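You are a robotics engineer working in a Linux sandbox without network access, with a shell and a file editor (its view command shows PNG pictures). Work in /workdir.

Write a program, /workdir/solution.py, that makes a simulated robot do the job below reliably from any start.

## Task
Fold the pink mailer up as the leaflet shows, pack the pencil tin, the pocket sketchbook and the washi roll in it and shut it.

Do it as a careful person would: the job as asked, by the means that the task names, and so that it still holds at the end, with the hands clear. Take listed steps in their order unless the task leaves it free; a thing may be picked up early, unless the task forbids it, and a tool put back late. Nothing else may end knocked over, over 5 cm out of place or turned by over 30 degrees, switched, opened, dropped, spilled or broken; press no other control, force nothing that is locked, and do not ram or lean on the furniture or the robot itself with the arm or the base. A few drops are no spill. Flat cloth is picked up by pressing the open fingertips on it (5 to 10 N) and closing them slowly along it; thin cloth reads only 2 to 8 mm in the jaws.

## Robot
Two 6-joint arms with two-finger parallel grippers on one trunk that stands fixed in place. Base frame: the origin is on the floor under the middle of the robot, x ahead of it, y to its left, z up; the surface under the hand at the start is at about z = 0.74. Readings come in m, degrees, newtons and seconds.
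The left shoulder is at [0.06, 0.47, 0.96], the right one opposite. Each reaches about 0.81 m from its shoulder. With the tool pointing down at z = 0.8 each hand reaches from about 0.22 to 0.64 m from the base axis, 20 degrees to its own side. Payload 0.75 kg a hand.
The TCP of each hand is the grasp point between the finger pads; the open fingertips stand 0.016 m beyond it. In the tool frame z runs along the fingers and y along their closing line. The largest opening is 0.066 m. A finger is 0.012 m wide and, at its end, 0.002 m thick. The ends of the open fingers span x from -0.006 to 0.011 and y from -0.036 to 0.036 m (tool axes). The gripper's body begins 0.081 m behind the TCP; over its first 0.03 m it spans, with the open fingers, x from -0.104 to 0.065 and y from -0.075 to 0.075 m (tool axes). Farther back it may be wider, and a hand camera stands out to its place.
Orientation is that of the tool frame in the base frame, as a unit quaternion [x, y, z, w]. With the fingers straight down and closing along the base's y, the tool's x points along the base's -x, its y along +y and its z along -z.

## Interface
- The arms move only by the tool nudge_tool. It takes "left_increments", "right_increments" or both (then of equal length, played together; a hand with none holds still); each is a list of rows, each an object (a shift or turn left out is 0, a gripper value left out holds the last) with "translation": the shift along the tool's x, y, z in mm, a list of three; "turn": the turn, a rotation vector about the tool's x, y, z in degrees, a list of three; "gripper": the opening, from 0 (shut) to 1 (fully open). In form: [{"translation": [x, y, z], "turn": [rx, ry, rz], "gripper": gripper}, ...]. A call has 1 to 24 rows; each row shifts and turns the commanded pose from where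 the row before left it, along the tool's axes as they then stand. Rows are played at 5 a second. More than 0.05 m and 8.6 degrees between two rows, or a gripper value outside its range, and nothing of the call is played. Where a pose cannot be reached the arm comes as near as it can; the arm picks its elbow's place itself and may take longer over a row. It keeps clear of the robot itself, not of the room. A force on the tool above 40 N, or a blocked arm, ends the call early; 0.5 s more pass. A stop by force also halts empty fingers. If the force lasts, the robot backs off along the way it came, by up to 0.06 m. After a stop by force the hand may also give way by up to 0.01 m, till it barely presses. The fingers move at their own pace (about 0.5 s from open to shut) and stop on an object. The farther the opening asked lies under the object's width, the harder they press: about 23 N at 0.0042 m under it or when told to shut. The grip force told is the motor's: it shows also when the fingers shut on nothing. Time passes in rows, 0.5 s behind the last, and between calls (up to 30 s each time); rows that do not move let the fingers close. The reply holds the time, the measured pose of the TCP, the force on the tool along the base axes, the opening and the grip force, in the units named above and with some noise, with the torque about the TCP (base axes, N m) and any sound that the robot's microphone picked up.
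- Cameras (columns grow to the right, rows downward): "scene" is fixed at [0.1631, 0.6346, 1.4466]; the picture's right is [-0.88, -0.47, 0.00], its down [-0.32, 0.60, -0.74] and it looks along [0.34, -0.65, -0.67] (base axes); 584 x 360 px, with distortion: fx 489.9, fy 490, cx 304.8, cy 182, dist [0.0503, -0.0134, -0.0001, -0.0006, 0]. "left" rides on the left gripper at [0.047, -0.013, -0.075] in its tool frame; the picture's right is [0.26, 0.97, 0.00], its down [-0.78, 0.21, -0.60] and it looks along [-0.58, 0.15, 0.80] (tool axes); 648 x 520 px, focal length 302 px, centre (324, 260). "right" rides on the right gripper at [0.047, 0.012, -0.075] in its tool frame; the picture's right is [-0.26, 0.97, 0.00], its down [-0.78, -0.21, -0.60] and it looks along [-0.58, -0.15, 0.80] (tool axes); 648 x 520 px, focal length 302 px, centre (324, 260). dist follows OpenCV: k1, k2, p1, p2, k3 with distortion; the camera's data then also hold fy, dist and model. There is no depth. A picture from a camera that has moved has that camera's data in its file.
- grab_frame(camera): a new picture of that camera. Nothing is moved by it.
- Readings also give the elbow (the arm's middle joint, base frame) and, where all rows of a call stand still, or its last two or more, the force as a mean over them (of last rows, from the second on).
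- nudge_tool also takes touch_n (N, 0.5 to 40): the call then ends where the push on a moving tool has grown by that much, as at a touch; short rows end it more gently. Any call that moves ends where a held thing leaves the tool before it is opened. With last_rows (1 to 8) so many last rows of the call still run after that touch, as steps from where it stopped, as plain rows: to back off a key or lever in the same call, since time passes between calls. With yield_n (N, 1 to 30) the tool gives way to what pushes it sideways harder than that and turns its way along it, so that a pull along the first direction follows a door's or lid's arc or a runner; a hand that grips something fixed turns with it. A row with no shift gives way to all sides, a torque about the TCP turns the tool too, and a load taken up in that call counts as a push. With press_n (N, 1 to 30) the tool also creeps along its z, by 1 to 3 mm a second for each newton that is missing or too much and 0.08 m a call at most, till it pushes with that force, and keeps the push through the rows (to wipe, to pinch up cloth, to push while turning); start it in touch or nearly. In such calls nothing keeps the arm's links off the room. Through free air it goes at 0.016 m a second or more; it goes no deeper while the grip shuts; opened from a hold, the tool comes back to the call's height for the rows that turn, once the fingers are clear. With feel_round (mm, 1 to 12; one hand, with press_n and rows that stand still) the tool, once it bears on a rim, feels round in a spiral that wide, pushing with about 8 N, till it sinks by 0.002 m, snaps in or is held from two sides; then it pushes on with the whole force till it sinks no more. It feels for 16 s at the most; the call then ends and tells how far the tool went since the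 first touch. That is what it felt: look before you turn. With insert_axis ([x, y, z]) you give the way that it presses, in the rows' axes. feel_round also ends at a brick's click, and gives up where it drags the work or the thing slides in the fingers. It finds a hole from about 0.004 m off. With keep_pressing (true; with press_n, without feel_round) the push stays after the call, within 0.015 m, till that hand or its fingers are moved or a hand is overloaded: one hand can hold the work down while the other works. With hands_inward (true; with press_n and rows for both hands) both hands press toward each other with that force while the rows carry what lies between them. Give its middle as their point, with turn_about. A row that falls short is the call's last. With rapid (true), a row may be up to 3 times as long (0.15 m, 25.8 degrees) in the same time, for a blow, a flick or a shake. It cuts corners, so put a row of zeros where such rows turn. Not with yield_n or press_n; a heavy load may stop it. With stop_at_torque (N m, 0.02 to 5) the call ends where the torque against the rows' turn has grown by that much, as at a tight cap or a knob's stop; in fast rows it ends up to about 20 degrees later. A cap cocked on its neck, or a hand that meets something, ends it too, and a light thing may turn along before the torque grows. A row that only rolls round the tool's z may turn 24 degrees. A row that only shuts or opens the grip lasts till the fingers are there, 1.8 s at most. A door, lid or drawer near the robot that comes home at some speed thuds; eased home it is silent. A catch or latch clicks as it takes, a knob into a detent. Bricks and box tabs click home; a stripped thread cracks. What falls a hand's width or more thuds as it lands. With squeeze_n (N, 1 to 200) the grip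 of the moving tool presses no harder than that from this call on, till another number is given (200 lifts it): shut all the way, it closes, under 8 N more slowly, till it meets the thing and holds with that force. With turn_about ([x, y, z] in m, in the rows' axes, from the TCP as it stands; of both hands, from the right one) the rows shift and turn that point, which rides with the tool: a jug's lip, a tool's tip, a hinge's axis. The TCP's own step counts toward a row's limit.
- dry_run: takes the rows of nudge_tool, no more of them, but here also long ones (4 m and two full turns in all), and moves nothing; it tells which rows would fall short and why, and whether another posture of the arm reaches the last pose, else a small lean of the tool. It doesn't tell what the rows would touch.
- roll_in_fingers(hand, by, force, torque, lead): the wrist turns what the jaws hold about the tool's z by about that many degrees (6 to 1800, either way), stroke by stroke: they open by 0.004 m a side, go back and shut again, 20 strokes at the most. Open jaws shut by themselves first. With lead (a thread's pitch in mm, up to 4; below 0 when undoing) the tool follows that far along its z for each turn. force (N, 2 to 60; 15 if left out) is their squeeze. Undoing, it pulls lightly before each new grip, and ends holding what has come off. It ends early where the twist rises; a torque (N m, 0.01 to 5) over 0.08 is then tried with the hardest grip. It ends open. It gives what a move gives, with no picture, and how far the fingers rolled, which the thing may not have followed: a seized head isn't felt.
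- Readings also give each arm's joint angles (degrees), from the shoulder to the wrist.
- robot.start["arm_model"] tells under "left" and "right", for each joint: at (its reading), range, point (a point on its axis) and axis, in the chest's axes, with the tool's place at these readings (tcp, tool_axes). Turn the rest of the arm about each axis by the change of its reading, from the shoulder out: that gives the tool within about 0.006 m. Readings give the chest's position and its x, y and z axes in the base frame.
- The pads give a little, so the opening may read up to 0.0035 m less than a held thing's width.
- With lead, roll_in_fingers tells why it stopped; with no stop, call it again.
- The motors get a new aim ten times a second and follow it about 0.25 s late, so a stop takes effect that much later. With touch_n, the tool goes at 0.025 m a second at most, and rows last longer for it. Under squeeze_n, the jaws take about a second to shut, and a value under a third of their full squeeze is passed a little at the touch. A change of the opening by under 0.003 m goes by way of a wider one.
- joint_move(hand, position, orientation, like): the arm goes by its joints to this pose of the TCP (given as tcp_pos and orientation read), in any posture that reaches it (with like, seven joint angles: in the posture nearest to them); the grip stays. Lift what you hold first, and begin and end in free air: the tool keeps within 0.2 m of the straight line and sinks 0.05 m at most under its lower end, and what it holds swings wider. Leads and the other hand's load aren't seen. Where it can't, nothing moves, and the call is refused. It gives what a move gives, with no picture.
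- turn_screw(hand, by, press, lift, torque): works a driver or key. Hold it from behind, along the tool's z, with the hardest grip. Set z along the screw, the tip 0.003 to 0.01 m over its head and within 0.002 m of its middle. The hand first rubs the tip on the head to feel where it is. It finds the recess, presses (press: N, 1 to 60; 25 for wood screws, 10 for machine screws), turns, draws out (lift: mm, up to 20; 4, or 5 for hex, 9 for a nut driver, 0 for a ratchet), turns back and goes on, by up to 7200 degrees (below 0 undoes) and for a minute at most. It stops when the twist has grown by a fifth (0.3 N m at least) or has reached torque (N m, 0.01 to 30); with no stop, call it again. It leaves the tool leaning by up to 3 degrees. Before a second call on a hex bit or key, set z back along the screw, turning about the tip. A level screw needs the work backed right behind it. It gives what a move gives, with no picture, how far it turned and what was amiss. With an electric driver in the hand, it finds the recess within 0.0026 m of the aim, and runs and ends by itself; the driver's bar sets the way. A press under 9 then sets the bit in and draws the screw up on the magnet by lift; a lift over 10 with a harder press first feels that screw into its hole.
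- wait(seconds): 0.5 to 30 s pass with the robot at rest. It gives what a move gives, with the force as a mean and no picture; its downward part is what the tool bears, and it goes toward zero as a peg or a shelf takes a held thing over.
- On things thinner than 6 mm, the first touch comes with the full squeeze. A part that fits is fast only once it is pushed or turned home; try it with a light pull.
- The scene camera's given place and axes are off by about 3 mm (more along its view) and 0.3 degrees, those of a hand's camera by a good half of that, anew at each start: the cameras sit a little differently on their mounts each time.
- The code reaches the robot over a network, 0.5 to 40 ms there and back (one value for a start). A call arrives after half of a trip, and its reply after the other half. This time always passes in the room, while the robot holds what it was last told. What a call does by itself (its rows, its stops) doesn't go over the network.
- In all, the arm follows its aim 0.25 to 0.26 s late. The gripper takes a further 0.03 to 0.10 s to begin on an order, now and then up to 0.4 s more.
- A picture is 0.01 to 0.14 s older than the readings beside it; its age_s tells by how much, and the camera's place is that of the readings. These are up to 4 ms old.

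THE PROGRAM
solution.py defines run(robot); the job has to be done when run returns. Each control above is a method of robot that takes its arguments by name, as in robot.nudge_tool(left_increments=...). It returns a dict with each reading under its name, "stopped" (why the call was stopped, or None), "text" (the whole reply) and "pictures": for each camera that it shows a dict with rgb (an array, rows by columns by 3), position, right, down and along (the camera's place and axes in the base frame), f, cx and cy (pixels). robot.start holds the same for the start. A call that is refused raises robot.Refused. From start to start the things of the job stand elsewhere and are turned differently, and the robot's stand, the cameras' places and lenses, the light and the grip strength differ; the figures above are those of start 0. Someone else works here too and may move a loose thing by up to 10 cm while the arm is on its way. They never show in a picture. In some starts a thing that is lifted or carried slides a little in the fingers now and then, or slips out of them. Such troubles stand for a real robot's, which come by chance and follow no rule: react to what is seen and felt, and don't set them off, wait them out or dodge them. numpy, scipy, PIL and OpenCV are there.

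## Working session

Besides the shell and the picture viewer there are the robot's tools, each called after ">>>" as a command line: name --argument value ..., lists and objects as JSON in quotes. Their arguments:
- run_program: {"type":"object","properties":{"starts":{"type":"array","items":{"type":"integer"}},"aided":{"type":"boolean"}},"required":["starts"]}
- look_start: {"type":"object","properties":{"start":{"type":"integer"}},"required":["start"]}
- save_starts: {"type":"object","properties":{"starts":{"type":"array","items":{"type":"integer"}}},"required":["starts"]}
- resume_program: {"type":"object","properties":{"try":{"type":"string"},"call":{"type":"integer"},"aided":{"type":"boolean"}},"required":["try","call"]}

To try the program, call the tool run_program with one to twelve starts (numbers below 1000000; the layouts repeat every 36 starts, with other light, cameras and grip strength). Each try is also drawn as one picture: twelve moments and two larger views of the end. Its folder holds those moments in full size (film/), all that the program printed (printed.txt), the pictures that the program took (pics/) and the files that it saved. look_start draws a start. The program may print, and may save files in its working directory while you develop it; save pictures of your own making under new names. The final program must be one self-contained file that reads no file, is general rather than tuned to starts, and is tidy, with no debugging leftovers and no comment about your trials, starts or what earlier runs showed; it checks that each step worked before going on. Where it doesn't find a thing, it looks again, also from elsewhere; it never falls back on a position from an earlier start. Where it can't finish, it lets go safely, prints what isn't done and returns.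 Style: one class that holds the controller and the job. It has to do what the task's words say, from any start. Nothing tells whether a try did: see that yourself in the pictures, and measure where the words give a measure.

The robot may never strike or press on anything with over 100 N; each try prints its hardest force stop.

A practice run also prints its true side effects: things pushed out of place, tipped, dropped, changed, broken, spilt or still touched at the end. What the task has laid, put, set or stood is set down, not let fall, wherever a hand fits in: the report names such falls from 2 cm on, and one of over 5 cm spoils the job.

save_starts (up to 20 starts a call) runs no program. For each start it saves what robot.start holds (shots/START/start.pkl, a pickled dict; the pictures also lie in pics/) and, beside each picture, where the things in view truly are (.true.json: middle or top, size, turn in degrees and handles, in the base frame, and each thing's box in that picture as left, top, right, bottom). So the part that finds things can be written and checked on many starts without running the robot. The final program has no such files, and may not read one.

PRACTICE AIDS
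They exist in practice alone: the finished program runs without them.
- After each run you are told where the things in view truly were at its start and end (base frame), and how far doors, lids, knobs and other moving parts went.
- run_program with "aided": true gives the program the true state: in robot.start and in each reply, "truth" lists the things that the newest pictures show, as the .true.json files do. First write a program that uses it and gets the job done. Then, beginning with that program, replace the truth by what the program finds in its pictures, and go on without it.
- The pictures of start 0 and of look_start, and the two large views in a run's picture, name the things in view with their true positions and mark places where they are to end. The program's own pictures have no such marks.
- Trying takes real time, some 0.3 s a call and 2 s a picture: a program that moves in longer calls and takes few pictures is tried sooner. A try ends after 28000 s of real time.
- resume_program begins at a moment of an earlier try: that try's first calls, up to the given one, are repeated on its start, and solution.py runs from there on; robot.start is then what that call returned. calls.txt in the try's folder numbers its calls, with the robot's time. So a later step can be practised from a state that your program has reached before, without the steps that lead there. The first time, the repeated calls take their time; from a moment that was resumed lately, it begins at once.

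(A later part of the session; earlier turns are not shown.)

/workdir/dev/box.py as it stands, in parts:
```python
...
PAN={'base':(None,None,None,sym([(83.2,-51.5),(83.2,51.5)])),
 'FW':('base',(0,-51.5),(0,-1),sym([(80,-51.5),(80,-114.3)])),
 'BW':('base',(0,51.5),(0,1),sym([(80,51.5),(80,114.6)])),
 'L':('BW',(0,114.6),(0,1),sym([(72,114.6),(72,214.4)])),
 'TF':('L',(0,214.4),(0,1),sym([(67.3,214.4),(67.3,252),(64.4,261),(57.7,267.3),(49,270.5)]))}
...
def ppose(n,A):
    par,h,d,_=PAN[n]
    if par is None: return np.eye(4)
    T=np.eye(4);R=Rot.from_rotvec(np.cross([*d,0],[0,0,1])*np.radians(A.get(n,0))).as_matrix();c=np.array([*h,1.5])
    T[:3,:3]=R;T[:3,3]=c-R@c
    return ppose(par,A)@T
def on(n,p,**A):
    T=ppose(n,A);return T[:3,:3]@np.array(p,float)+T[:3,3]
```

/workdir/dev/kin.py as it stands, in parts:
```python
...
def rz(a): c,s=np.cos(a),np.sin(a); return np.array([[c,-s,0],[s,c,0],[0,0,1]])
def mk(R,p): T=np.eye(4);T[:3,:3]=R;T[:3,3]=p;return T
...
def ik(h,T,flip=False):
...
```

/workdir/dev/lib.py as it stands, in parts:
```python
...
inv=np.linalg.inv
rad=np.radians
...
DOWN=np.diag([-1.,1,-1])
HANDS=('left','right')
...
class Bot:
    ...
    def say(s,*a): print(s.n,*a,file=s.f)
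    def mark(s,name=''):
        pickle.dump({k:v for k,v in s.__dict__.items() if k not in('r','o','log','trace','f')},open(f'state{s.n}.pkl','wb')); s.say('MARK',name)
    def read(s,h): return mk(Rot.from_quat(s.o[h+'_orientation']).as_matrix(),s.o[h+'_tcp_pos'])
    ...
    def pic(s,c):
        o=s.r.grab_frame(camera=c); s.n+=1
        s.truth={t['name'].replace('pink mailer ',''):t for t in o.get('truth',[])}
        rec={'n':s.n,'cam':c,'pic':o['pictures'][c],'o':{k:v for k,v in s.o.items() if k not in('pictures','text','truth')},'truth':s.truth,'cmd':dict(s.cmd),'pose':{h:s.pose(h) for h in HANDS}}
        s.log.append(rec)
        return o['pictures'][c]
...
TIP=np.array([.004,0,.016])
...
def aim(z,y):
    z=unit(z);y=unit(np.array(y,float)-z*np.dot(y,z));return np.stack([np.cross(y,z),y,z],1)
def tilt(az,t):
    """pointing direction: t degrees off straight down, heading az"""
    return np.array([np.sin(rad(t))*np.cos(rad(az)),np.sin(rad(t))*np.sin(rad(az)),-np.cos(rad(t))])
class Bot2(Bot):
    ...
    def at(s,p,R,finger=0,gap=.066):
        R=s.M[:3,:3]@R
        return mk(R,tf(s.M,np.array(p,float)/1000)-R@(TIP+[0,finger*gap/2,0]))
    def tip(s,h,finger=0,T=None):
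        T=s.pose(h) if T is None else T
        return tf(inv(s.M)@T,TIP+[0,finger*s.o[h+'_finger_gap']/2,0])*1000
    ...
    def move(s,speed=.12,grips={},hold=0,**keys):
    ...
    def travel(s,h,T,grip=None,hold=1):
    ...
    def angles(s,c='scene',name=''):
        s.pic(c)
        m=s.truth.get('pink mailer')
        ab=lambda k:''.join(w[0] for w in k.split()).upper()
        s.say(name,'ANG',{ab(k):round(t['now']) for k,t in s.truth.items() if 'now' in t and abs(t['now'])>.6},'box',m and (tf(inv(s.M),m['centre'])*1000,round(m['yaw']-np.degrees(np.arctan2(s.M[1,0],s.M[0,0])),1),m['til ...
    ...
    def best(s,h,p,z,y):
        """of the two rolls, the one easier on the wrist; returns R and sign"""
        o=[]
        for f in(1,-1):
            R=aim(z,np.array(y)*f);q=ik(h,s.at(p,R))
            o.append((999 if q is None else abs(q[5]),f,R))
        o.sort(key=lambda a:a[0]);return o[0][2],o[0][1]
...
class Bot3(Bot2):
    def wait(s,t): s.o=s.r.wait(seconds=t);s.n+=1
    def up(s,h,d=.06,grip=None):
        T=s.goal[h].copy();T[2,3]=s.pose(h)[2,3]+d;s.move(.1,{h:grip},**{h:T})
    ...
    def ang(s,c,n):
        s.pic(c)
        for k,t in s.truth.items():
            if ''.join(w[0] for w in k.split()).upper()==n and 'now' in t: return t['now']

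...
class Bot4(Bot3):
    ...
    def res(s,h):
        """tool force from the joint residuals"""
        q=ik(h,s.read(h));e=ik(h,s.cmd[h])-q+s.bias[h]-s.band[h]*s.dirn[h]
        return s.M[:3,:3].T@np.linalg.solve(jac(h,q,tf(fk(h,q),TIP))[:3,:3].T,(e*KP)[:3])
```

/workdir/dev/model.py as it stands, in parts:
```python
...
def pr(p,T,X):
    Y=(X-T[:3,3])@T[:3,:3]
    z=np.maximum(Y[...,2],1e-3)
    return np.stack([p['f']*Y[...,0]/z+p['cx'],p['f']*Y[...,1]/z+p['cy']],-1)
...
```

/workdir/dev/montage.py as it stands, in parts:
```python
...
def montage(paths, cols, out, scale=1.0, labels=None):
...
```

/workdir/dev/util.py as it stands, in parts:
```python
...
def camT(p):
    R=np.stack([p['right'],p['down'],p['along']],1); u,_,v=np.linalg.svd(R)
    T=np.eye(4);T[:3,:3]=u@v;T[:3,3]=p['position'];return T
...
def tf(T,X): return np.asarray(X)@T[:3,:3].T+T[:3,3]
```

>>> resume_program --try "011_start29" --call 36 --aided true

```text
start 29: the program ran to its end; ended at 272 s after 72 calls; force stops 0; side effects: parcel is still touched; picture: runs/018_start29/film.png
truly, at the start (base frame, m): pink mailer middle [0.366, -0.065, 0.741], turned -102.0 degrees; pencil tin middle [0.52, 0.273, 0.754], turned -90.0 degrees; pink mailer inside top [0.37, -0.066, 0.743], turned -102.0 degrees; pocket sketchbook middle [0.367, 0.285, 0.754], turned -11.0 degrees; washi roll middle [0.445, 0.279, 0.754], turned -95.0 degrees; pink mailer front wall middle [0.286, -0.048, 0.741], turned to 0.0 degrees (shut 90.0, open 0.0); pink mailer back wall middle [0.448, -0.083, 0.741], turned to -0.0 degrees (shut 90.0, open 0.0); pink mailer right outer wall middle [0.342, -0.178, 0.741], turned to -0.0 degrees (shut 90.0, open 0.0); pink mailer right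 front ear middle [0.265, -0.148, 0.741], turned to -0.0 degrees (shut 90.0, open 0.0); order board middle [0.445, 0.279, 0.745], turned -95.0 degrees; pink mailer left front ear middle [0.308, 0.052, 0.741], turned to -0.0 degrees (shut 90.0, open 0.0); pink mailer left outer wall middle [0.39, 0.047, 0.741], turned to -0.0 degrees (shut 90.0, open 0.0); pink mailer right back ear middle [0.425, -0.182, 0.741], turned to 0.0 degrees (shut 90.0, open 0.0); pink mailer right wall top middle [0.335, -0.212, 0.741], turned to -0.0 degrees (shut 90.0, open 0.0); pink mailer left back ear middle [0.468, 0.018, 0.741], turned to 0.0 degrees (shut 90.0, open 0.0); pink mailer left wall top middle [0.398, 0.081, 0.741], turned to -0.0 degrees (shut 90.0, open 0.0)
truly, at the end (base frame, m): pink mailer middle [0.368, -0.063, 0.741], turned -99.0 degrees; pencil tin middle [0.52, 0.273, 0.754], turned -90.0 degrees; pink mailer inside top [0.372, -0.064, 0.743], turned -99.0 degrees; pocket sketchbook middle [0.367, 0.285, 0.754], turned -11.0 degrees; washi roll middle [0.445, 0.279, 0.754], turned -95.0 degrees; pink mailer front wall middle [0.287, -0.05, 0.747], turned to 10.9 degrees (shut 90.0, open 0.0); pink mailer right front ear middle [0.272, -0.152, 0.747], turned to -0.0 degrees (shut 90.0, open 0.0); pink mailer left outer wall middle [0.387, 0.05, 0.742], turned to 0.0 degrees (shut 90.0, open 0.0); pink mailer back wall middle [0.45, -0.076, 0.741], turned to 0.0 degrees (shut 90.0, open 0.0); pink mailer left front ear middle [0.305, 0.051, 0.747], turned to -0.0 degrees (shut 90.0, open 0.0); pink mailer right outer wall middle [0.35, -0.177, 0.742], turned to 0.0 degrees (shut 90.0, open 0.0); pink mailer left back ear middle [0.465, 0.025, 0.742], turned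 to 0.0 degrees (shut 90.0, open 0.0); pink mailer left wall top middle [0.392, 0.085, 0.742], turned to -0.0 degrees (shut 90.0, open 0.0); pink mailer left inner wall middle [0.398, 0.118, 0.742], turned to -0.0 degrees (shut 90.0, open 0.0); pink mailer right back ear middle [0.433, -0.177, 0.742], turned to 0.0 degrees (shut 90.0, open 0.0); pink mailer right inner wall middle [0.339, -0.245, 0.742], turned to -0.0 degrees (shut 90.0, open 0.0)
truly, parts that move: pink mailer front wall turns from 90 (shut) to 0 (open) degrees: 0 at the start, 0 to 36.6 on the way, 10.9 at the end; pink mailer back wall turns from 90 (shut) to 0 (open) degrees: -0 at the start, -0 to 0.1 on the way, 0 at the end; pink mailer right outer wall turns from 90 (shut) to 0 (open) degrees: -0 at the start, -0 to 0.2 on the way, 0 at the end; pink mailer right front ear turns from 90 (shut) to 0 (open) degrees: -0 at the start, -0 to -0 on the way, -0 at the end; pink mailer left front ear turns from 90 (shut) to 0 (open) degrees: -0 at the start, -0 to -0 on the way, -0 at the end; pink mailer left outer wall turns from 90 (shut) to 0 (open) degrees: -0 at the start, -0 to -0 on the way, 0 at the end; pink mailer right back ear turns from 90 (shut) to 0 (open) degrees: 0 at the start, 0 to 0 on the way, 0 at the end; pink mailer right wall top turns from 90 (shut) to 0 (open) degrees: -0 at the start, -0 to -0 on the way, -0 at the end
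```

```bash
cd /workdir; ./o | sed 's/box .*//'
```

```text
39 locate 125 132 [-1.09 -2.45] 1.14
42 settle left 0 [ 0.1 -0.47 0. ] bias [ 0. 1.37 -0.8 ]
43 hold left tip [-15.81 -5.69 6.83] err [-0.81 -0.69 2.33] F [-3.61 -3.53 16.9 ] gap 0.0
45 settle right 0 [ 0.73 -0.04 0. ] bias [ 0. 0.29 -0.07]
47 flip [ 46.28 -117.51 0.1 ] [ 46.33 -112.05 0.15]
48 [ 47.6 -110.54 3.01] F [0.35 8.21 1.28] [-15.95 -5.01 6.64]
49 ANG {'FW': 4} 
50 [ 47.66 -109.91 6.52] F [1.02 7.84 2.16] [-16.09 -4.95 6.6 ]
51 ANG {'FW': 7} 
52 [ 47.66 -109.17 10.13] F [1.38 7.6 2.59] [-16.08 -4.96 6.61]
53 ANG {'FW': 10} 
54 [ 47.94 -108.49 13.74] F [0.26 7.98 1.65] [-16.13 -4.85 6.6 ]
55 ANG {'FW': 14} 
56 [ 48.38 -107.14 16.58] F [2.3 7.19 4.19] [-16.05 -4.73 6.6 ]
57 ANG {'FW': 16} 
58 [ 48.49 -105.78 21.4 ] F [1. 7.56 1.62] [-16.05 -4.73 6.6 ]
59 ANG {'FW': 21} 
60 [ 48.49 -104.28 24.88] F [-1.18 8.34 -0.37] [-16.05 -4.73 6.6 ]
61 ANG {'FW': 24} 
62 [ 48.25 -102.42 29.26] F [2.37 6.64 1.37] [-16.05 -4.73 6.6 ]
63 ANG {'FW': 28} 
64 [ 48.35 -100.61 32.58] F [-1.24 7.86 -1.87] [-16.05 -4.73 6.6 ]
65 ANG {'FW': 32} 
66 [ 48.25 -98.14 36.38] F [-1.53 7.7 -3.03] [-16.05 -4.75 6.6 ]
67 ANG {'FW': 36} 
70 rel ANG {'FW': 13} 
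70 MARK rel
72 (60, 0) F [-3.01 0.98 -4.27] [ 7.91 7.46 -21.78] [-15.9 -4.34 6.7 ]
73 ANG {'FW': 14} 
75 released ANG {'FW': 11} 
75 MARK 
76 (98, 0) F [-2.2 0.57 -2.19] [ 7.24 6.86 -21.31] [-15.84 -4.2 6.69]
77 ANG {'FW': 11} 
79 released ANG {'FW': 11} 
79 MARK 
80 (98, 10) F [-5.14 2.56 -4.56] [ 6.86 6.55 -21.05] [-15.74 -4.19 6.69]
81 ANG {'FW': 11} 
84 released ANG {'FW': 11} 
84 MARK 
85 (98, 30) F [-6.87 3.35 -5.72] [ 6.19 5.95 -20.59] [-15.62 -4.1 6.7 ]
86 ANG {'FW': 11} 
89 released ANG {'FW': 11} 
89 MARK 
90 (98, 90) F [-5.56 2.54 -4.74] [ 4.41 4.33 -19.27] [-15.47 -3.77 6.6 ]
91 ANG {'FW': 11} 
96 released ANG {'FW': 11} 
96 MARK 
97 (120, 0) F [ 2.52 -1.97 1.26] [ 4.36 4.33 -19.04] [-15.22 -3.47 6.62]
98 ANG {'FW': 11} 
100 released ANG {'FW': 11} 
100 MARK 
101 (135, 0) F [ 1.35 -1.01 0.39] [ 4.36 4.33 -19.04] [-15.22 -3.47 6.62]
102 ANG {'FW': 11} 
104 released ANG {'FW': 11} 
104 MARK 
105 (150, 0) F [ 0.64 -0.58 -0.28] [ 4.36 4.33 -19.04] [-15.22 -3.47 6.62]
106 ANG {'FW': 11} 
108 released ANG {'FW': 11} 
108 MARK 
```

```bash
cd /workdir; cat > solution.py <<'EOF'
import sys; sys.path.insert(0,'/workdir/dev')
from lib import *
@guarded
def run(robot,box):
        b=Bot4(robot,('018_start29',70));box.append(b)
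        X=45;tl=8
        RR,f=b.best('right',[X,-118,40],tilt(90,tl),[0,-1,0])
        dn=np.array([0,np.sin(rad(tl+5)),-np.cos(rad(tl+5))])
        def P(a,pre=1):
            p=on('FW',[X,-114.3,0],FW=a)+dn*11 if a<80 else on('FW',[X,-103.3,0],FW=a)
            return (b.at(p+[0,3,0],RR,f),[0,pre*(3 if a<60 else 1),0])
        cur=12
        b.move(.03,right=P(12));b.angles('right')
        def go(a,hold=1,pre=1):
            nonlocal cur
            b.move(.06,right=[P(x,pre) for x in np.linspace(cur,a,12)],hold=hold);cur=a
        for top,w in ((60,0),(98,0),(98,10),(98,30),(98,90),(120,0),(135,0),(150,0)):
            go(top);b.say((top,w),'F',b.res('right'),b.tip('right',f),b.tip('left'));b.angles('right')
            assert b.ang('right','FW')>40
            while w>0: b.wait(min(w,30));w-=30
            go(top*.3,pre=0);b.angles('right','released');b.mark()
EOF
```

```text
(no output)
```

>>> resume_program --try "018_start29" --call 70 --aided true

```text
start 29: the program ran to its end; ended at 122 s after 21 calls; force stops 0; side effects: parcel is still touched; picture: runs/019_start29/film.png
truly, at the start (base frame, m): pink mailer middle [0.366, -0.065, 0.741], turned -102.0 degrees; pencil tin middle [0.52, 0.273, 0.754], turned -90.0 degrees; pink mailer inside top [0.37, -0.066, 0.743], turned -102.0 degrees; pocket sketchbook middle [0.367, 0.285, 0.754], turned -11.0 degrees; washi roll middle [0.445, 0.279, 0.754], turned -95.0 degrees; pink mailer front wall middle [0.286, -0.048, 0.741], turned to 0.0 degrees (shut 90.0, open 0.0); pink mailer back wall middle [0.448, -0.083, 0.741], turned to -0.0 degrees (shut 90.0, open 0.0); pink mailer right outer wall middle [0.342, -0.178, 0.741], turned to -0.0 degrees (shut 90.0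, open 0.0); pink mailer right front ear middle [0.265, -0.148, 0.741], turned to -0.0 degrees (shut 90.0, open 0.0); order board middle [0.445, 0.279, 0.745], turned -95.0 degrees; pink mailer left front ear middle [0.308, 0.052, 0.741], turned to -0.0 degrees (shut 90.0, open 0.0); pink mailer left outer wall middle [0.39, 0.047, 0.741], turned to -0.0 degrees (shut 90.0, open 0.0); pink mailer right back ear middle [0.425, -0.182, 0.741], turned to 0.0 degrees (shut 90.0, open 0.0); pink mailer right wall top middle [0.335, -0.212, 0.741], turned to -0.0 degrees (shut 90.0, open 0.0); pink mailer left back ear middle [0.468, 0.018, 0.741], turned to 0.0 degrees (shut 90.0, open 0.0); pink mailer left wall top middle [0.398, 0.081, 0.741], turned to -0.0 degrees (shut 90.0, open 0.0)
truly, at the end (base frame, m): pink mailer middle [0.381, -0.057, 0.741], turned -92.0 degrees; pencil tin middle [0.52, 0.273, 0.754], turned -90.0 degrees; pink mailer inside top [0.385, -0.057, 0.743], turned -92.0 degrees; pocket sketchbook middle [0.367, 0.285, 0.754], turned -11.0 degrees; washi roll middle [0.445, 0.279, 0.754], turned -95.0 degrees; pink mailer front wall middle [0.304, -0.055, 0.759], turned to 34.5 degrees (shut 90.0, open 0.0); pink mailer left outer wall middle [0.385, 0.058, 0.742], turned to 0.1 degrees (shut 90.0, open 0.0); pink mailer right front ear middle [0.301, -0.157, 0.758], turned to -0.0 degrees (shut 90.0, open 0.0); pink mailer back wall middle [0.464, -0.06, 0.741], turned to 0.0 degrees (shut 90.0, open 0.0); pink mailer left front ear middle [0.308, 0.048, 0.758], turned to -1.3 degrees (shut 90.0, open 0.0); pink mailer right outer wall middle [0.377, -0.172, 0.742], turned to 0.1 degrees (shut 90.0, open 0.0); pink mailer left back ear middle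 [0.466, 0.042, 0.742], turned to 0.0 degrees (shut 90.0, open 0.0); pink mailer left wall top middle [0.386, 0.093, 0.742], turned to -0.0 degrees (shut 90.0, open 0.0); pink mailer right back ear middle [0.459, -0.162, 0.742], turned to 0.0 degrees (shut 90.0, open 0.0); pink mailer left inner wall middle [0.387, 0.126, 0.742], turned to -0.0 degrees (shut 90.0, open 0.0); pink mailer right inner wall middle [0.374, -0.241, 0.742], turned to -0.0 degrees (shut 90.0, open 0.0)
truly, parts that move: pink mailer front wall turns from 90 (shut) to 0 (open) degrees: 0 at the start, 0 to 66.4 on the way, 34.5 at the end; pink mailer back wall turns from 90 (shut) to 0 (open) degrees: -0 at the start, -0 to 0.1 on the way, 0 at the end; pink mailer right outer wall turns from 90 (shut) to 0 (open) degrees: -0 at the start, -0 to 0.2 on the way, 0.1 at the end; pink mailer right front ear turns from 90 (shut) to 0 (open) degrees: -0 at the start, -0 to -0 on the way, -0 at the end; pink mailer left front ear turns from 90 (shut) to 0 (open) degrees: -0 at the start, -9.8 to -0 on the way, -1.3 at the end; pink mailer left outer wall turns from 90 (shut) to 0 (open) degrees: -0 at the start, -0 to 0.1 on the way, 0.1 at the end; pink mailer right back ear turns from 90 (shut) to 0 (open) degrees: 0 at the start, 0 to 0 on the way, 0 at the end; pink mailer right wall top turns from 90 (shut) to 0 (open) degrees: -0 at the start, -0 to -0 on the way, -0 at the end
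```

```bash
cd /workdir; ./o | sed 's/box .*//'
```

```text
72 ANG {'FW': 13} 
73 (60, 0) F [-1.62 2.5 0.83] [ 45.9 -81.27 42.18] [-15.95 -4.12 6.7 ]
74 ANG {'FW': 56} 
77 released ANG {'FW': 26} 
77 MARK 
78 (98, 0) F [-10.69 11.33 -7.61] [ 45.12 -58.42 51.3 ] [-20.71 2.63 7.04]
79 ANG {'FW': 66, 'LFE': -7} 
82 released ANG {'FW': 32, 'LFE': -1} 
82 MARK 
83 (98, 10) F [-0.33 6.68 -1.08] [ 42.78 -59.94 52.52] [-21.37 3.26 6.72]
84 ANG {'FW': 63, 'LFE': -9} 
88 released ANG {'FW': 34, 'LFE': -1} 
88 MARK 
89 (98, 30) F [-2.93 1.09 -1.75] [ 46.66 -38.54 52.92] [-21.65 4.2 6.71]
90 ANG {'FW': 34, 'LFE': -1} 
91 Traceback (most recent call last):
 File "/workdir/dev/lib.py", line 236, in run
 try: f(robot,box)
 ~^^^^^^^^^^^
 File "solution.py", line 19, in run
 assert b.ang('right','FW')>40
 ^^^^^^^^^^^^^^^^^^^^^^
AssertionError

91 MARK crash
```

```bash
cd /workdir; cat > dev/coll.py <<'EOF'
import numpy as np, itertools
from scipy.spatial import ConvexHull
from box import *
def block(x,y,z): return np.array(list(itertools.product(x,y,z)),float)
def parts(gap):
    g=gap/2;P=[]
    for s in(1,-1):
        P.append(np.r_[block((-1.5,9.5),(s*g,s*(g+2.5)),(16,)),block((-28,30),(s*(g+4),s*(g+28)),(-45,-72))])
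    P+=[block((-30,30),(-75,75),(-100,-72)),block((-34,34),(-38,38),(-225,-80)),block((-104,-35),(-24,24),(-130,-83)),block((30,65),(-30,30),(-105,-68))]
    return P
def hull(P,step=9):
    H=ConvexHull(P);E=np.unique(H.equations.round(5),axis=0);pts=[]
    for a,b in itertools.combinations(P,2):
        if ((np.abs(E[:,:3]@a+E[:,3])<1e-2)&(np.abs(E[:,:3]@b+E[:,3])<1e-2)).sum()>=2: pts+=list(np.linspace(a,b,int(np.linalg.norm(a-b)/step)+2))
    return E,np.unique(np.round(pts,2),axis=0)
if __name__=='__main__':
    import sys,pickle,cv2
    sys.path.insert(0,'/workdir/dev')
    from lib import *
    from montage import montage
    ims=[]
    for run,k in((sys.argv[1],int(a)) for a in sys.argv[2:]):
        r=pickle.load(open(f'/workdir/runs/{run}/log.pkl','rb'))[k];p=r['pic'];h=r['cam'];o=HANDS[h=='left']
        im=(255*(p['rgb'][:,:,::-1]/255.)**.45).astype(np.uint8).copy()
        C=r['pose'][h]@inv(mk(Rot.from_quat(r['o'][h+'_orientation']).as_matrix(),r['o'][h+'_tcp_pos']))@camT(p)
        for i,P in enumerate(parts(r['o'][o+'_finger_gap']*1000)):
            for u in MD.pr(p,C,tf(r['pose'][o],hull(P,2)[1]/1000)):
                if abs(u).max()<2000: cv2.circle(im,tuple(u.astype(int)),0,[(0,255,0),(0,255,0),(255,0,0),(0,255,255),(0,0,255),(255,255,0)][i],-1)
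        ims.append(im)
    montage(ims,2,'/workdir/view/a.png',1.2)
EOF
cat > solution.py <<'EOF'
import sys; sys.path.insert(0,'/workdir/dev')
from lib import *
@guarded
def run(robot,box):
        b=Bot4(robot,('011_start29',36));box.append(b)
        b.up('right',.12);b.up('left',.12)
        b.travel('right',mk(DOWN,[.33,-.3,1.0]));b.travel('left',mk(DOWN,[.33,.15,.9]),0)
        Tc=inv(b.read('right'))@camT(b.pic('right'))
        R=aim([0,1,-.25],[1,0,0]);R=R if R[2,0]>0 else R@rz(np.pi)
        R=aim([0,.85,-.5],[1,0,0])
        if abs(ik('right',mk(R,[.33,-.14,.98]))[5])>90: R=R@rz(np.pi)
        b.say(ik('right',mk(R,[.33,-.14,.98])))
        b.travel('right',mk(R,[.33,-.1,.98]),hold=2)
        for a,g in((0,0),(90,1),(45,1),(-90,0)):
            b.travel('left',mk(rz(rad(a))@DOWN,[.33,.13,.87]),g,hold=3);b.pic('right')
EOF
```

```text
(no output)
```

>>> resume_program --try "011_start29" --call 36

```text
start 29: the program ran to its end; ended at 93 s after 15 calls; force stops 0; side effects: none; picture: runs/020_start29/film.png
truly, at the start (base frame, m): pink mailer middle [0.366, -0.065, 0.741], turned -102.0 degrees; pencil tin middle [0.52, 0.273, 0.754], turned -90.0 degrees; pink mailer inside top [0.37, -0.066, 0.743], turned -102.0 degrees; pocket sketchbook middle [0.367, 0.285, 0.754], turned -11.0 degrees; washi roll middle [0.445, 0.279, 0.754], turned -95.0 degrees; pink mailer front wall middle [0.286, -0.048, 0.741], turned to 0.0 degrees (shut 90.0, open 0.0); pink mailer back wall middle [0.448, -0.083, 0.741], turned to -0.0 degrees (shut 90.0, open 0.0); pink mailer right outer wall middle [0.342, -0.178, 0.741], turned to -0.0 degrees (shut 90.0, open 0.0); pink mailer right front ear middle [0.265, -0.148, 0.741],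 turned to -0.0 degrees (shut 90.0, open 0.0); order board middle [0.445, 0.279, 0.745], turned -95.0 degrees; pink mailer left front ear middle [0.308, 0.052, 0.741], turned to -0.0 degrees (shut 90.0, open 0.0); pink mailer left outer wall middle [0.39, 0.047, 0.741], turned to -0.0 degrees (shut 90.0, open 0.0); pink mailer right back ear middle [0.425, -0.182, 0.741], turned to 0.0 degrees (shut 90.0, open 0.0); pink mailer right wall top middle [0.335, -0.212, 0.741], turned to -0.0 degrees (shut 90.0, open 0.0); pink mailer left back ear middle [0.468, 0.018, 0.741], turned to 0.0 degrees (shut 90.0, open 0.0); pink mailer left wall top middle [0.398, 0.081, 0.741], turned to -0.0 degrees (shut 90.0, open 0.0)
truly, at the end (base frame, m): pink mailer middle [0.364, -0.061, 0.742], turned -101.0 degrees; pencil tin middle [0.52, 0.273, 0.754], turned -90.0 degrees; pink mailer inside top [0.368, -0.061, 0.743], turned -101.0 degrees; pocket sketchbook middle [0.367, 0.285, 0.754], turned -11.0 degrees; washi roll middle [0.445, 0.279, 0.754], turned -95.0 degrees; pink mailer left inner wall middle [0.399, 0.12, 0.742], turned to -0.0 degrees (shut 90.0, open 0.0); pink mailer left front ear middle [0.304, 0.055, 0.742], turned to 0.0 degrees (shut 90.0, open 0.0); pink mailer left wall top middle [0.393, 0.087, 0.742], turned to -0.0 degrees (shut 90.0, open 0.0); pink mailer left outer wall middle [0.386, 0.052, 0.742], turned to 0.0 degrees (shut 90.0, open 0.0); pink mailer left back ear middle [0.464, 0.025, 0.742], turned to 0.0 degrees (shut 90.0, open 0.0); pink mailer front wall middle [0.283, -0.045, 0.742], turned to 0.9 degrees (shut 90.0, open 0.0); order board middle [0.445, 0.279, 0.745], turned -95.0 degrees; pink mailer right outer wall middle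 [0.343, -0.174, 0.742], turned to 0.1 degrees (shut 90.0, open 0.0); pink mailer right front ear middle [0.265, -0.146, 0.742], turned to 0.0 degrees (shut 90.0, open 0.0); pink mailer right wall top middle [0.336, -0.208, 0.742], turned to -0.0 degrees (shut 90.0, open 0.0); pink mailer right back ear middle [0.425, -0.177, 0.742], turned to 0.0 degrees (shut 90.0, open 0.0)
truly, parts that move: pink mailer front wall turns from 90 (shut) to 0 (open) degrees: 0 at the start, 0 to 1 on the way, 0.9 at the end; pink mailer back wall turns from 90 (shut) to 0 (open) degrees: -0 at the start, -0 to -0 on the way, 0 at the end; pink mailer right outer wall turns from 90 (shut) to 0 (open) degrees: -0 at the start, -0 to 0.2 on the way, 0.1 at the end; pink mailer right front ear turns from 90 (shut) to 0 (open) degrees: -0 at the start, -0 to -0 on the way, 0 at the end; pink mailer left front ear turns from 90 (shut) to 0 (open) degrees: -0 at the start, -0 to -0 on the way, 0 at the end; pink mailer left outer wall turns from 90 (shut) to 0 (open) degrees: -0 at the start, -0 to -0 on the way, 0 at the end; pink mailer right back ear turns from 90 (shut) to 0 (open) degrees: 0 at the start, 0 to 0 on the way, 0 at the end; pink mailer right wall top turns from 90 (shut) to 0 (open) degrees: -0 at the start, -0 to -0 on the way, -0 at the end
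```

```bash
cd /workdir; ./o; cd dev; python3 coll.py $(ls ../runs | tail -1) 1 2 3 4
```

```text
41 [ 30.32 1.96 124.09 78.31 49.45 66.72]
```

View /workdir/view/a.png

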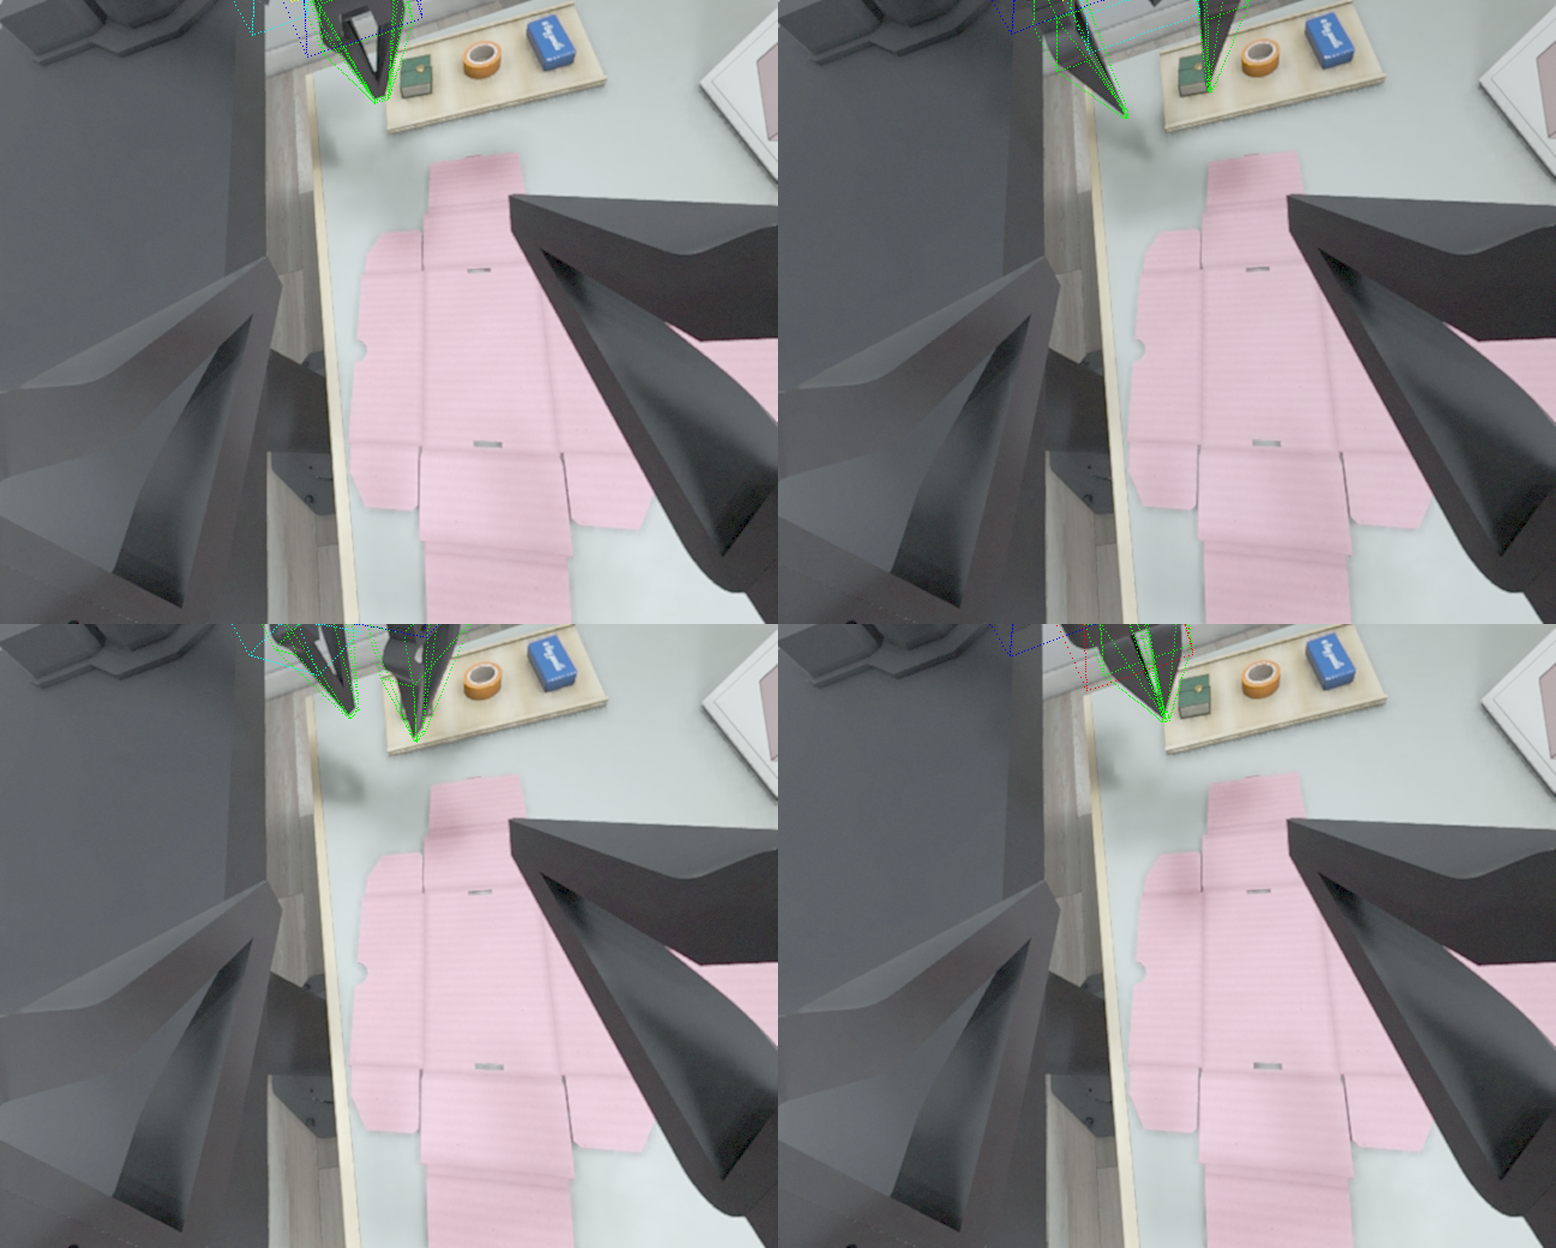

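```bash
cd /workdir; python3 - <<'EOF'
s=open('solution.py').read()
s=s.replace("R=aim([0,.85,-.5],[1,0,0])","R=aim([0,.96,.25],[1,0,0])").replace("[.33,-.1,.98]","[.33,-.06,.90]").replace("[.33,.13,.87]","[.33,.13,.83]")
open('solution.py','w').write(s)
EOF
sed -i "s/montage(ims,2,'\/workdir\/view\/a.png',1.2)/montage([i[:330,60:560] for i in ims],2,'\/workdir\/view\/a.png',1.4)/" dev/coll.py
```

```text
(no output)
```

>>> resume_program --try "011_start29" --call 36

```text
start 29: the program ran to its end; ended at 95 s after 16 calls; force stops 0; side effects: none; picture: runs/021_start29/film.png
truly, at the start (base frame, m): pink mailer middle [0.366, -0.065, 0.741], turned -102.0 degrees; pencil tin middle [0.52, 0.273, 0.754], turned -90.0 degrees; pink mailer inside top [0.37, -0.066, 0.743], turned -102.0 degrees; pocket sketchbook middle [0.367, 0.285, 0.754], turned -11.0 degrees; washi roll middle [0.445, 0.279, 0.754], turned -95.0 degrees; pink mailer front wall middle [0.286, -0.048, 0.741], turned to 0.0 degrees (shut 90.0, open 0.0); pink mailer back wall middle [0.448, -0.083, 0.741], turned to -0.0 degrees (shut 90.0, open 0.0); pink mailer right outer wall middle [0.342, -0.178, 0.741], turned to -0.0 degrees (shut 90.0, open 0.0); pink mailer right front ear middle [0.265, -0.148, 0.741], turned to -0.0 degrees (shut 90.0, open 0.0); order board middle [0.445, 0.279, 0.745], turned -95.0 degrees; pink mailer left front ear middle [0.308, 0.052, 0.741], turned to -0.0 degrees (shut 90.0, open 0.0); pink mailer left outer wall middle [0.39, 0.047, 0.741], turned to -0.0 degrees (shut 90.0, open 0.0); pink mailer right back ear middle [0.425, -0.182, 0.741], turned to 0.0 degrees (shut 90.0, open 0.0); pink mailer right wall top middle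 [0.335, -0.212, 0.741], turned to -0.0 degrees (shut 90.0, open 0.0); pink mailer left back ear middle [0.468, 0.018, 0.741], turned to 0.0 degrees (shut 90.0, open 0.0); pink mailer left wall top middle [0.398, 0.081, 0.741], turned to -0.0 degrees (shut 90.0, open 0.0)
truly, at the end (base frame, m): pink mailer middle [0.364, -0.061, 0.742], turned -101.0 degrees; pencil tin middle [0.52, 0.273, 0.754], turned -90.0 degrees; pink mailer inside top [0.368, -0.061, 0.743], turned -101.0 degrees; pocket sketchbook middle [0.367, 0.285, 0.754], turned -11.0 degrees; washi roll middle [0.445, 0.279, 0.754], turned -95.0 degrees; pink mailer left inner wall middle [0.399, 0.12, 0.742], turned to -0.0 degrees (shut 90.0, open 0.0); pink mailer left front ear middle [0.304, 0.056, 0.742], turned to 0.0 degrees (shut 90.0, open 0.0); pink mailer left wall top middle [0.393, 0.087, 0.742], turned to -0.0 degrees (shut 90.0, open 0.0); pink mailer left outer wall middle [0.386, 0.052, 0.742], turned to 0.0 degrees (shut 90.0, open 0.0); pink mailer front wall middle [0.283, -0.045, 0.742], turned to 1.0 degrees (shut 90.0, open 0.0); pink mailer right front ear middle [0.265, -0.146, 0.742], turned to 0.0 degrees (shut 90.0, open 0.0); pink mailer right outer wall middle [0.343, -0.173, 0.742], turned to 0.1 degrees (shut 90.0, open 0.0); pink mailer left back ear middle [0.464, 0.025, 0.742], turned to 0.0 degrees (shut 90.0, open 0.0); pink mailer back wall middle [0.446, -0.076, 0.742], turned to -0.0 degrees (shut 90.0, open 0.0); order board middle [0.445, 0.279, 0.745], turned -95.0 degrees; pink mailer right wall top middle [0.336, -0.208, 0.742], turned to -0.0 degrees (shut 90.0, open 0.0)
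truly, parts that move: pink mailer front wall turns from 90 (shut) to 0 (open) degrees: 0 at the start, 0 to 1 on the way, 1 at the end; pink mailer back wall turns from 90 (shut) to 0 (open) degrees: -0 at the start, -0 to -0 on the way, -0 at the end; pink mailer right outer wall turns from 90 (shut) to 0 (open) degrees: -0 at the start, -0 to 0.2 on the way, 0.1 at the end; pink mailer right front ear turns from 90 (shut) to 0 (open) degrees: -0 at the start, -0 to -0 on the way, 0 at the end; pink mailer left front ear turns from 90 (shut) to 0 (open) degrees: -0 at the start, -0 to -0 on the way, 0 at the end; pink mailer left outer wall turns from 90 (shut) to 0 (open) degrees: -0 at the start, -0 to -0 on the way, 0 at the end; pink mailer right back ear turns from 90 (shut) to 0 (open) degrees: 0 at the start, 0 to 0 on the way, 0 at the end; pink mailer right wall top turns from 90 (shut) to 0 (open) degrees: -0 at the start, -0 to -0 on the way, -0 at the end
```

```bash
cd /workdir; ./o; cd dev; python3 coll.py $(ls ../runs | tail -1) 1 2 3 4
```

```text
41 [ 26.86 25.51 131.06 120.15 93.29 20.82]
```

View /workdir/view/a.png

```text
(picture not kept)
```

```bash
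cd /workdir; python3 - <<'EOF'
s=open('dev/coll.py').read()
a=s.index("def parts");b=s.index("def hull")
s=s[:a]+'''def parts(gap):
    g=gap/2;P=[]
    for s in(1,-1):
        P.append(np.r_[block((-1.5,9.5),(s*g,s*(g+2.5)),(16,)),block((-27,29),(s*(g+4),s*(g+25)),(-45,-72))])
    P+=[block((-26,28),(-75,75),(-99,-73)),block((-34,34),(-30,30),(-225,-80)),block((-110,-35),(-24,24),(-137,-95)),block((30,63),(-26,26),(-97,-68))]
    return P
'''+s[b:s.index("if __name__")]+'''
import functools
@functools.lru_cache(None)
def body(gap): return [hull(P) for P in parts(gap)]
def fill(poly,step=7):
    P=np.array(poly,float);pts=[]
    for a,b in zip(P,np.roll(P,-1,0)): pts+=list(np.linspace(a,b,int(np.linalg.norm(a-b)/4)+2)[:-1])
    E=ConvexHull(P).equations
    G=np.array(list(itertools.product(np.arange(P[:,0].min(),P[:,0].max(),step),np.arange(P[:,1].min(),P[:,1].max(),step))))
    G=G[(G@E[:,:2].T+E[:,2]).max(1)<-2];P=np.r_[pts,G]
    return np.c_[P,np.full(len(P),1.5)]
CLOUD={n:fill(p[3]) for n,p in PAN.items()}
def mm(T): T=T.copy();T[:3,3]*=1000;return T
def sd(T,gap,X):
    """distance of points X to each part of the hand at T (all mm, same frame)"""
    Y=(X-T[:3,3])@T[:3,:3]
    return np.array([(Y@E[:,:3].T+E[:,3]).max(1).min() for E,_ in body(int(gap))])
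def hpts(T,gap): return np.concatenate([p for _,p in body(int(gap))])@T[:3,:3].T+T[:3,3]
PN=['f+','f-','rail','hous','d405','cam']
def against(T,gap,A,lim=6):
    out={}
    for n,X in CLOUD.items():
        P=ppose(n,A);d=sd(T,gap,X@P[:3,:3].T+P[:3,3])-1.5
        for k in np.where(d<lim)[0]: out[n+'/'+PN[k]]=round(float(d[k]),1)
    return out
def hands(T1,g1,T2,g2): return min(sd(T1,g1,hpts(T2,g2)).min(),sd(T2,g2,hpts(T1,g1)).min())
'''
open('dev/coll.py','w').write(s)
EOF
cat > dev/t12.py <<'EOF'
import sys; sys.path.insert(0,'/workdir/dev')
from lib import *
from coll import *
def at(p,R,f=0,gap=66): return mk(R,np.array(p,float)-R@(TIP*1000+[0,f*gap/2,0]))
for hp,az,tl in(((-45,26,3),0,25),((-50,28,3),20,25),((-50,30,3),0,20)):
  for y in([0,1,0],[0,-1,0],[1,0,0],[-1,0,0]):
    H=at(hp,aim(tilt(az,tl),y))
    print(hp,az,tl,y,[{k:v for k,v in against(H,0,{'FW':a}).items() if 'base' not in k} for a in(90,120,150)])
    o=[]
    for f in(1,-1):
      R=aim(tilt(120,12),[0,-f,0])
      o.append([round(hands(H,0,at(on('FW',[65,-104,0],FW=a),R,f),66)) for a in(0,60,90,120,150)])
    print('   ',o)
EOF
python3 dev/t12.py
```

```text
(-45, 26, 3) 0 25 [0, 1, 0] [{}, {}, {'FW/f-': 3.3, 'LFE/f-': 4.9}]
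    [[25, 26, 17, -8, -19], [34, 29, 12, 5, 5]]
(-45, 26, 3) 0 25 [0, -1, 0] [{}, {}, {'FW/f+': 3.3, 'LFE/f+': 4.3}]
    [[30, 41, 41, 36, 18], [57, 45, 45, 42, 40]]
(-45, 26, 3) 0 25 [1, 0, 0] [{}, {}, {'FW/f+': 2.4, 'FW/f-': -0.8, 'LFE/f-': 0.4}]
    [[32, 39, 33, 29, 13], [48, 32, 34, 30, 28]]
(-45, 26, 3) 0 25 [-1, 0, 0] [{}, {}, {'FW/f+': 2.5, 'FW/f-': 5.0, 'LFE/f+': 4.1}]
    [[30, 41, 33, 29, 15], [48, 33, 35, 31, 28]]
(-50, 28, 3) 20 25 [0, 1, 0] [{'LFE/rail': 2.8}, {}, {'FW/f-': -0.6, 'LFE/f-': 0.8}]
    [[26, 22, 0, -14, -17], [33, 23, 6, 4, 6]]
(-50, 28, 3) 20 25 [0, -1, 0] [{'LFE/rail': 2.8}, {}, {'FW/f+': -0.6, 'LFE/f+': -0.0}]
    [[31, 40, 43, 35, 20], [50, 46, 45, 42, 41]]
(-50, 28, 3) 20 25 [1, 0, 0] [{}, {}, {'FW/f+': -1.5, 'FW/f-': -4.5, 'LFE/f-': -2.6}]
    [[33, 35, 38, 29, 13], [42, 35, 36, 33, 30]]
(-50, 28, 3) 20 25 [-1, 0, 0] [{}, {}, {'FW/f+': -0.6, 'FW/f-': 1.3, 'LFE/f+': 0.9}]
    [[32, 35, 38, 29, 13], [48, 35, 36, 33, 31]]
(-50, 30, 3) 0 20 [0, 1, 0] [{}, {}, {}]
    [[24, 20, 18, -4, -21], [30, 24, 14, -2, -1]]
(-50, 30, 3) 0 20 [0, -1, 0] [{}, {}, {}]
    [[26, 37, 36, 33, 22], [57, 41, 43, 39, 37]]
(-50, 30, 3) 0 20 [1, 0, 0] [{}, {}, {'FW/f+': 5.7, 'FW/f-': 3.6, 'LFE/f-': 5.3}]
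    [[28, 34, 36, 30, 16], [46, 32, 29, 26, 24]]
(-50, 30, 3) 0 20 [-1, 0, 0] [{}, {}, {}]
    [[34, 37, 36, 30, 17], [46, 36, 30, 27, 24]]
```

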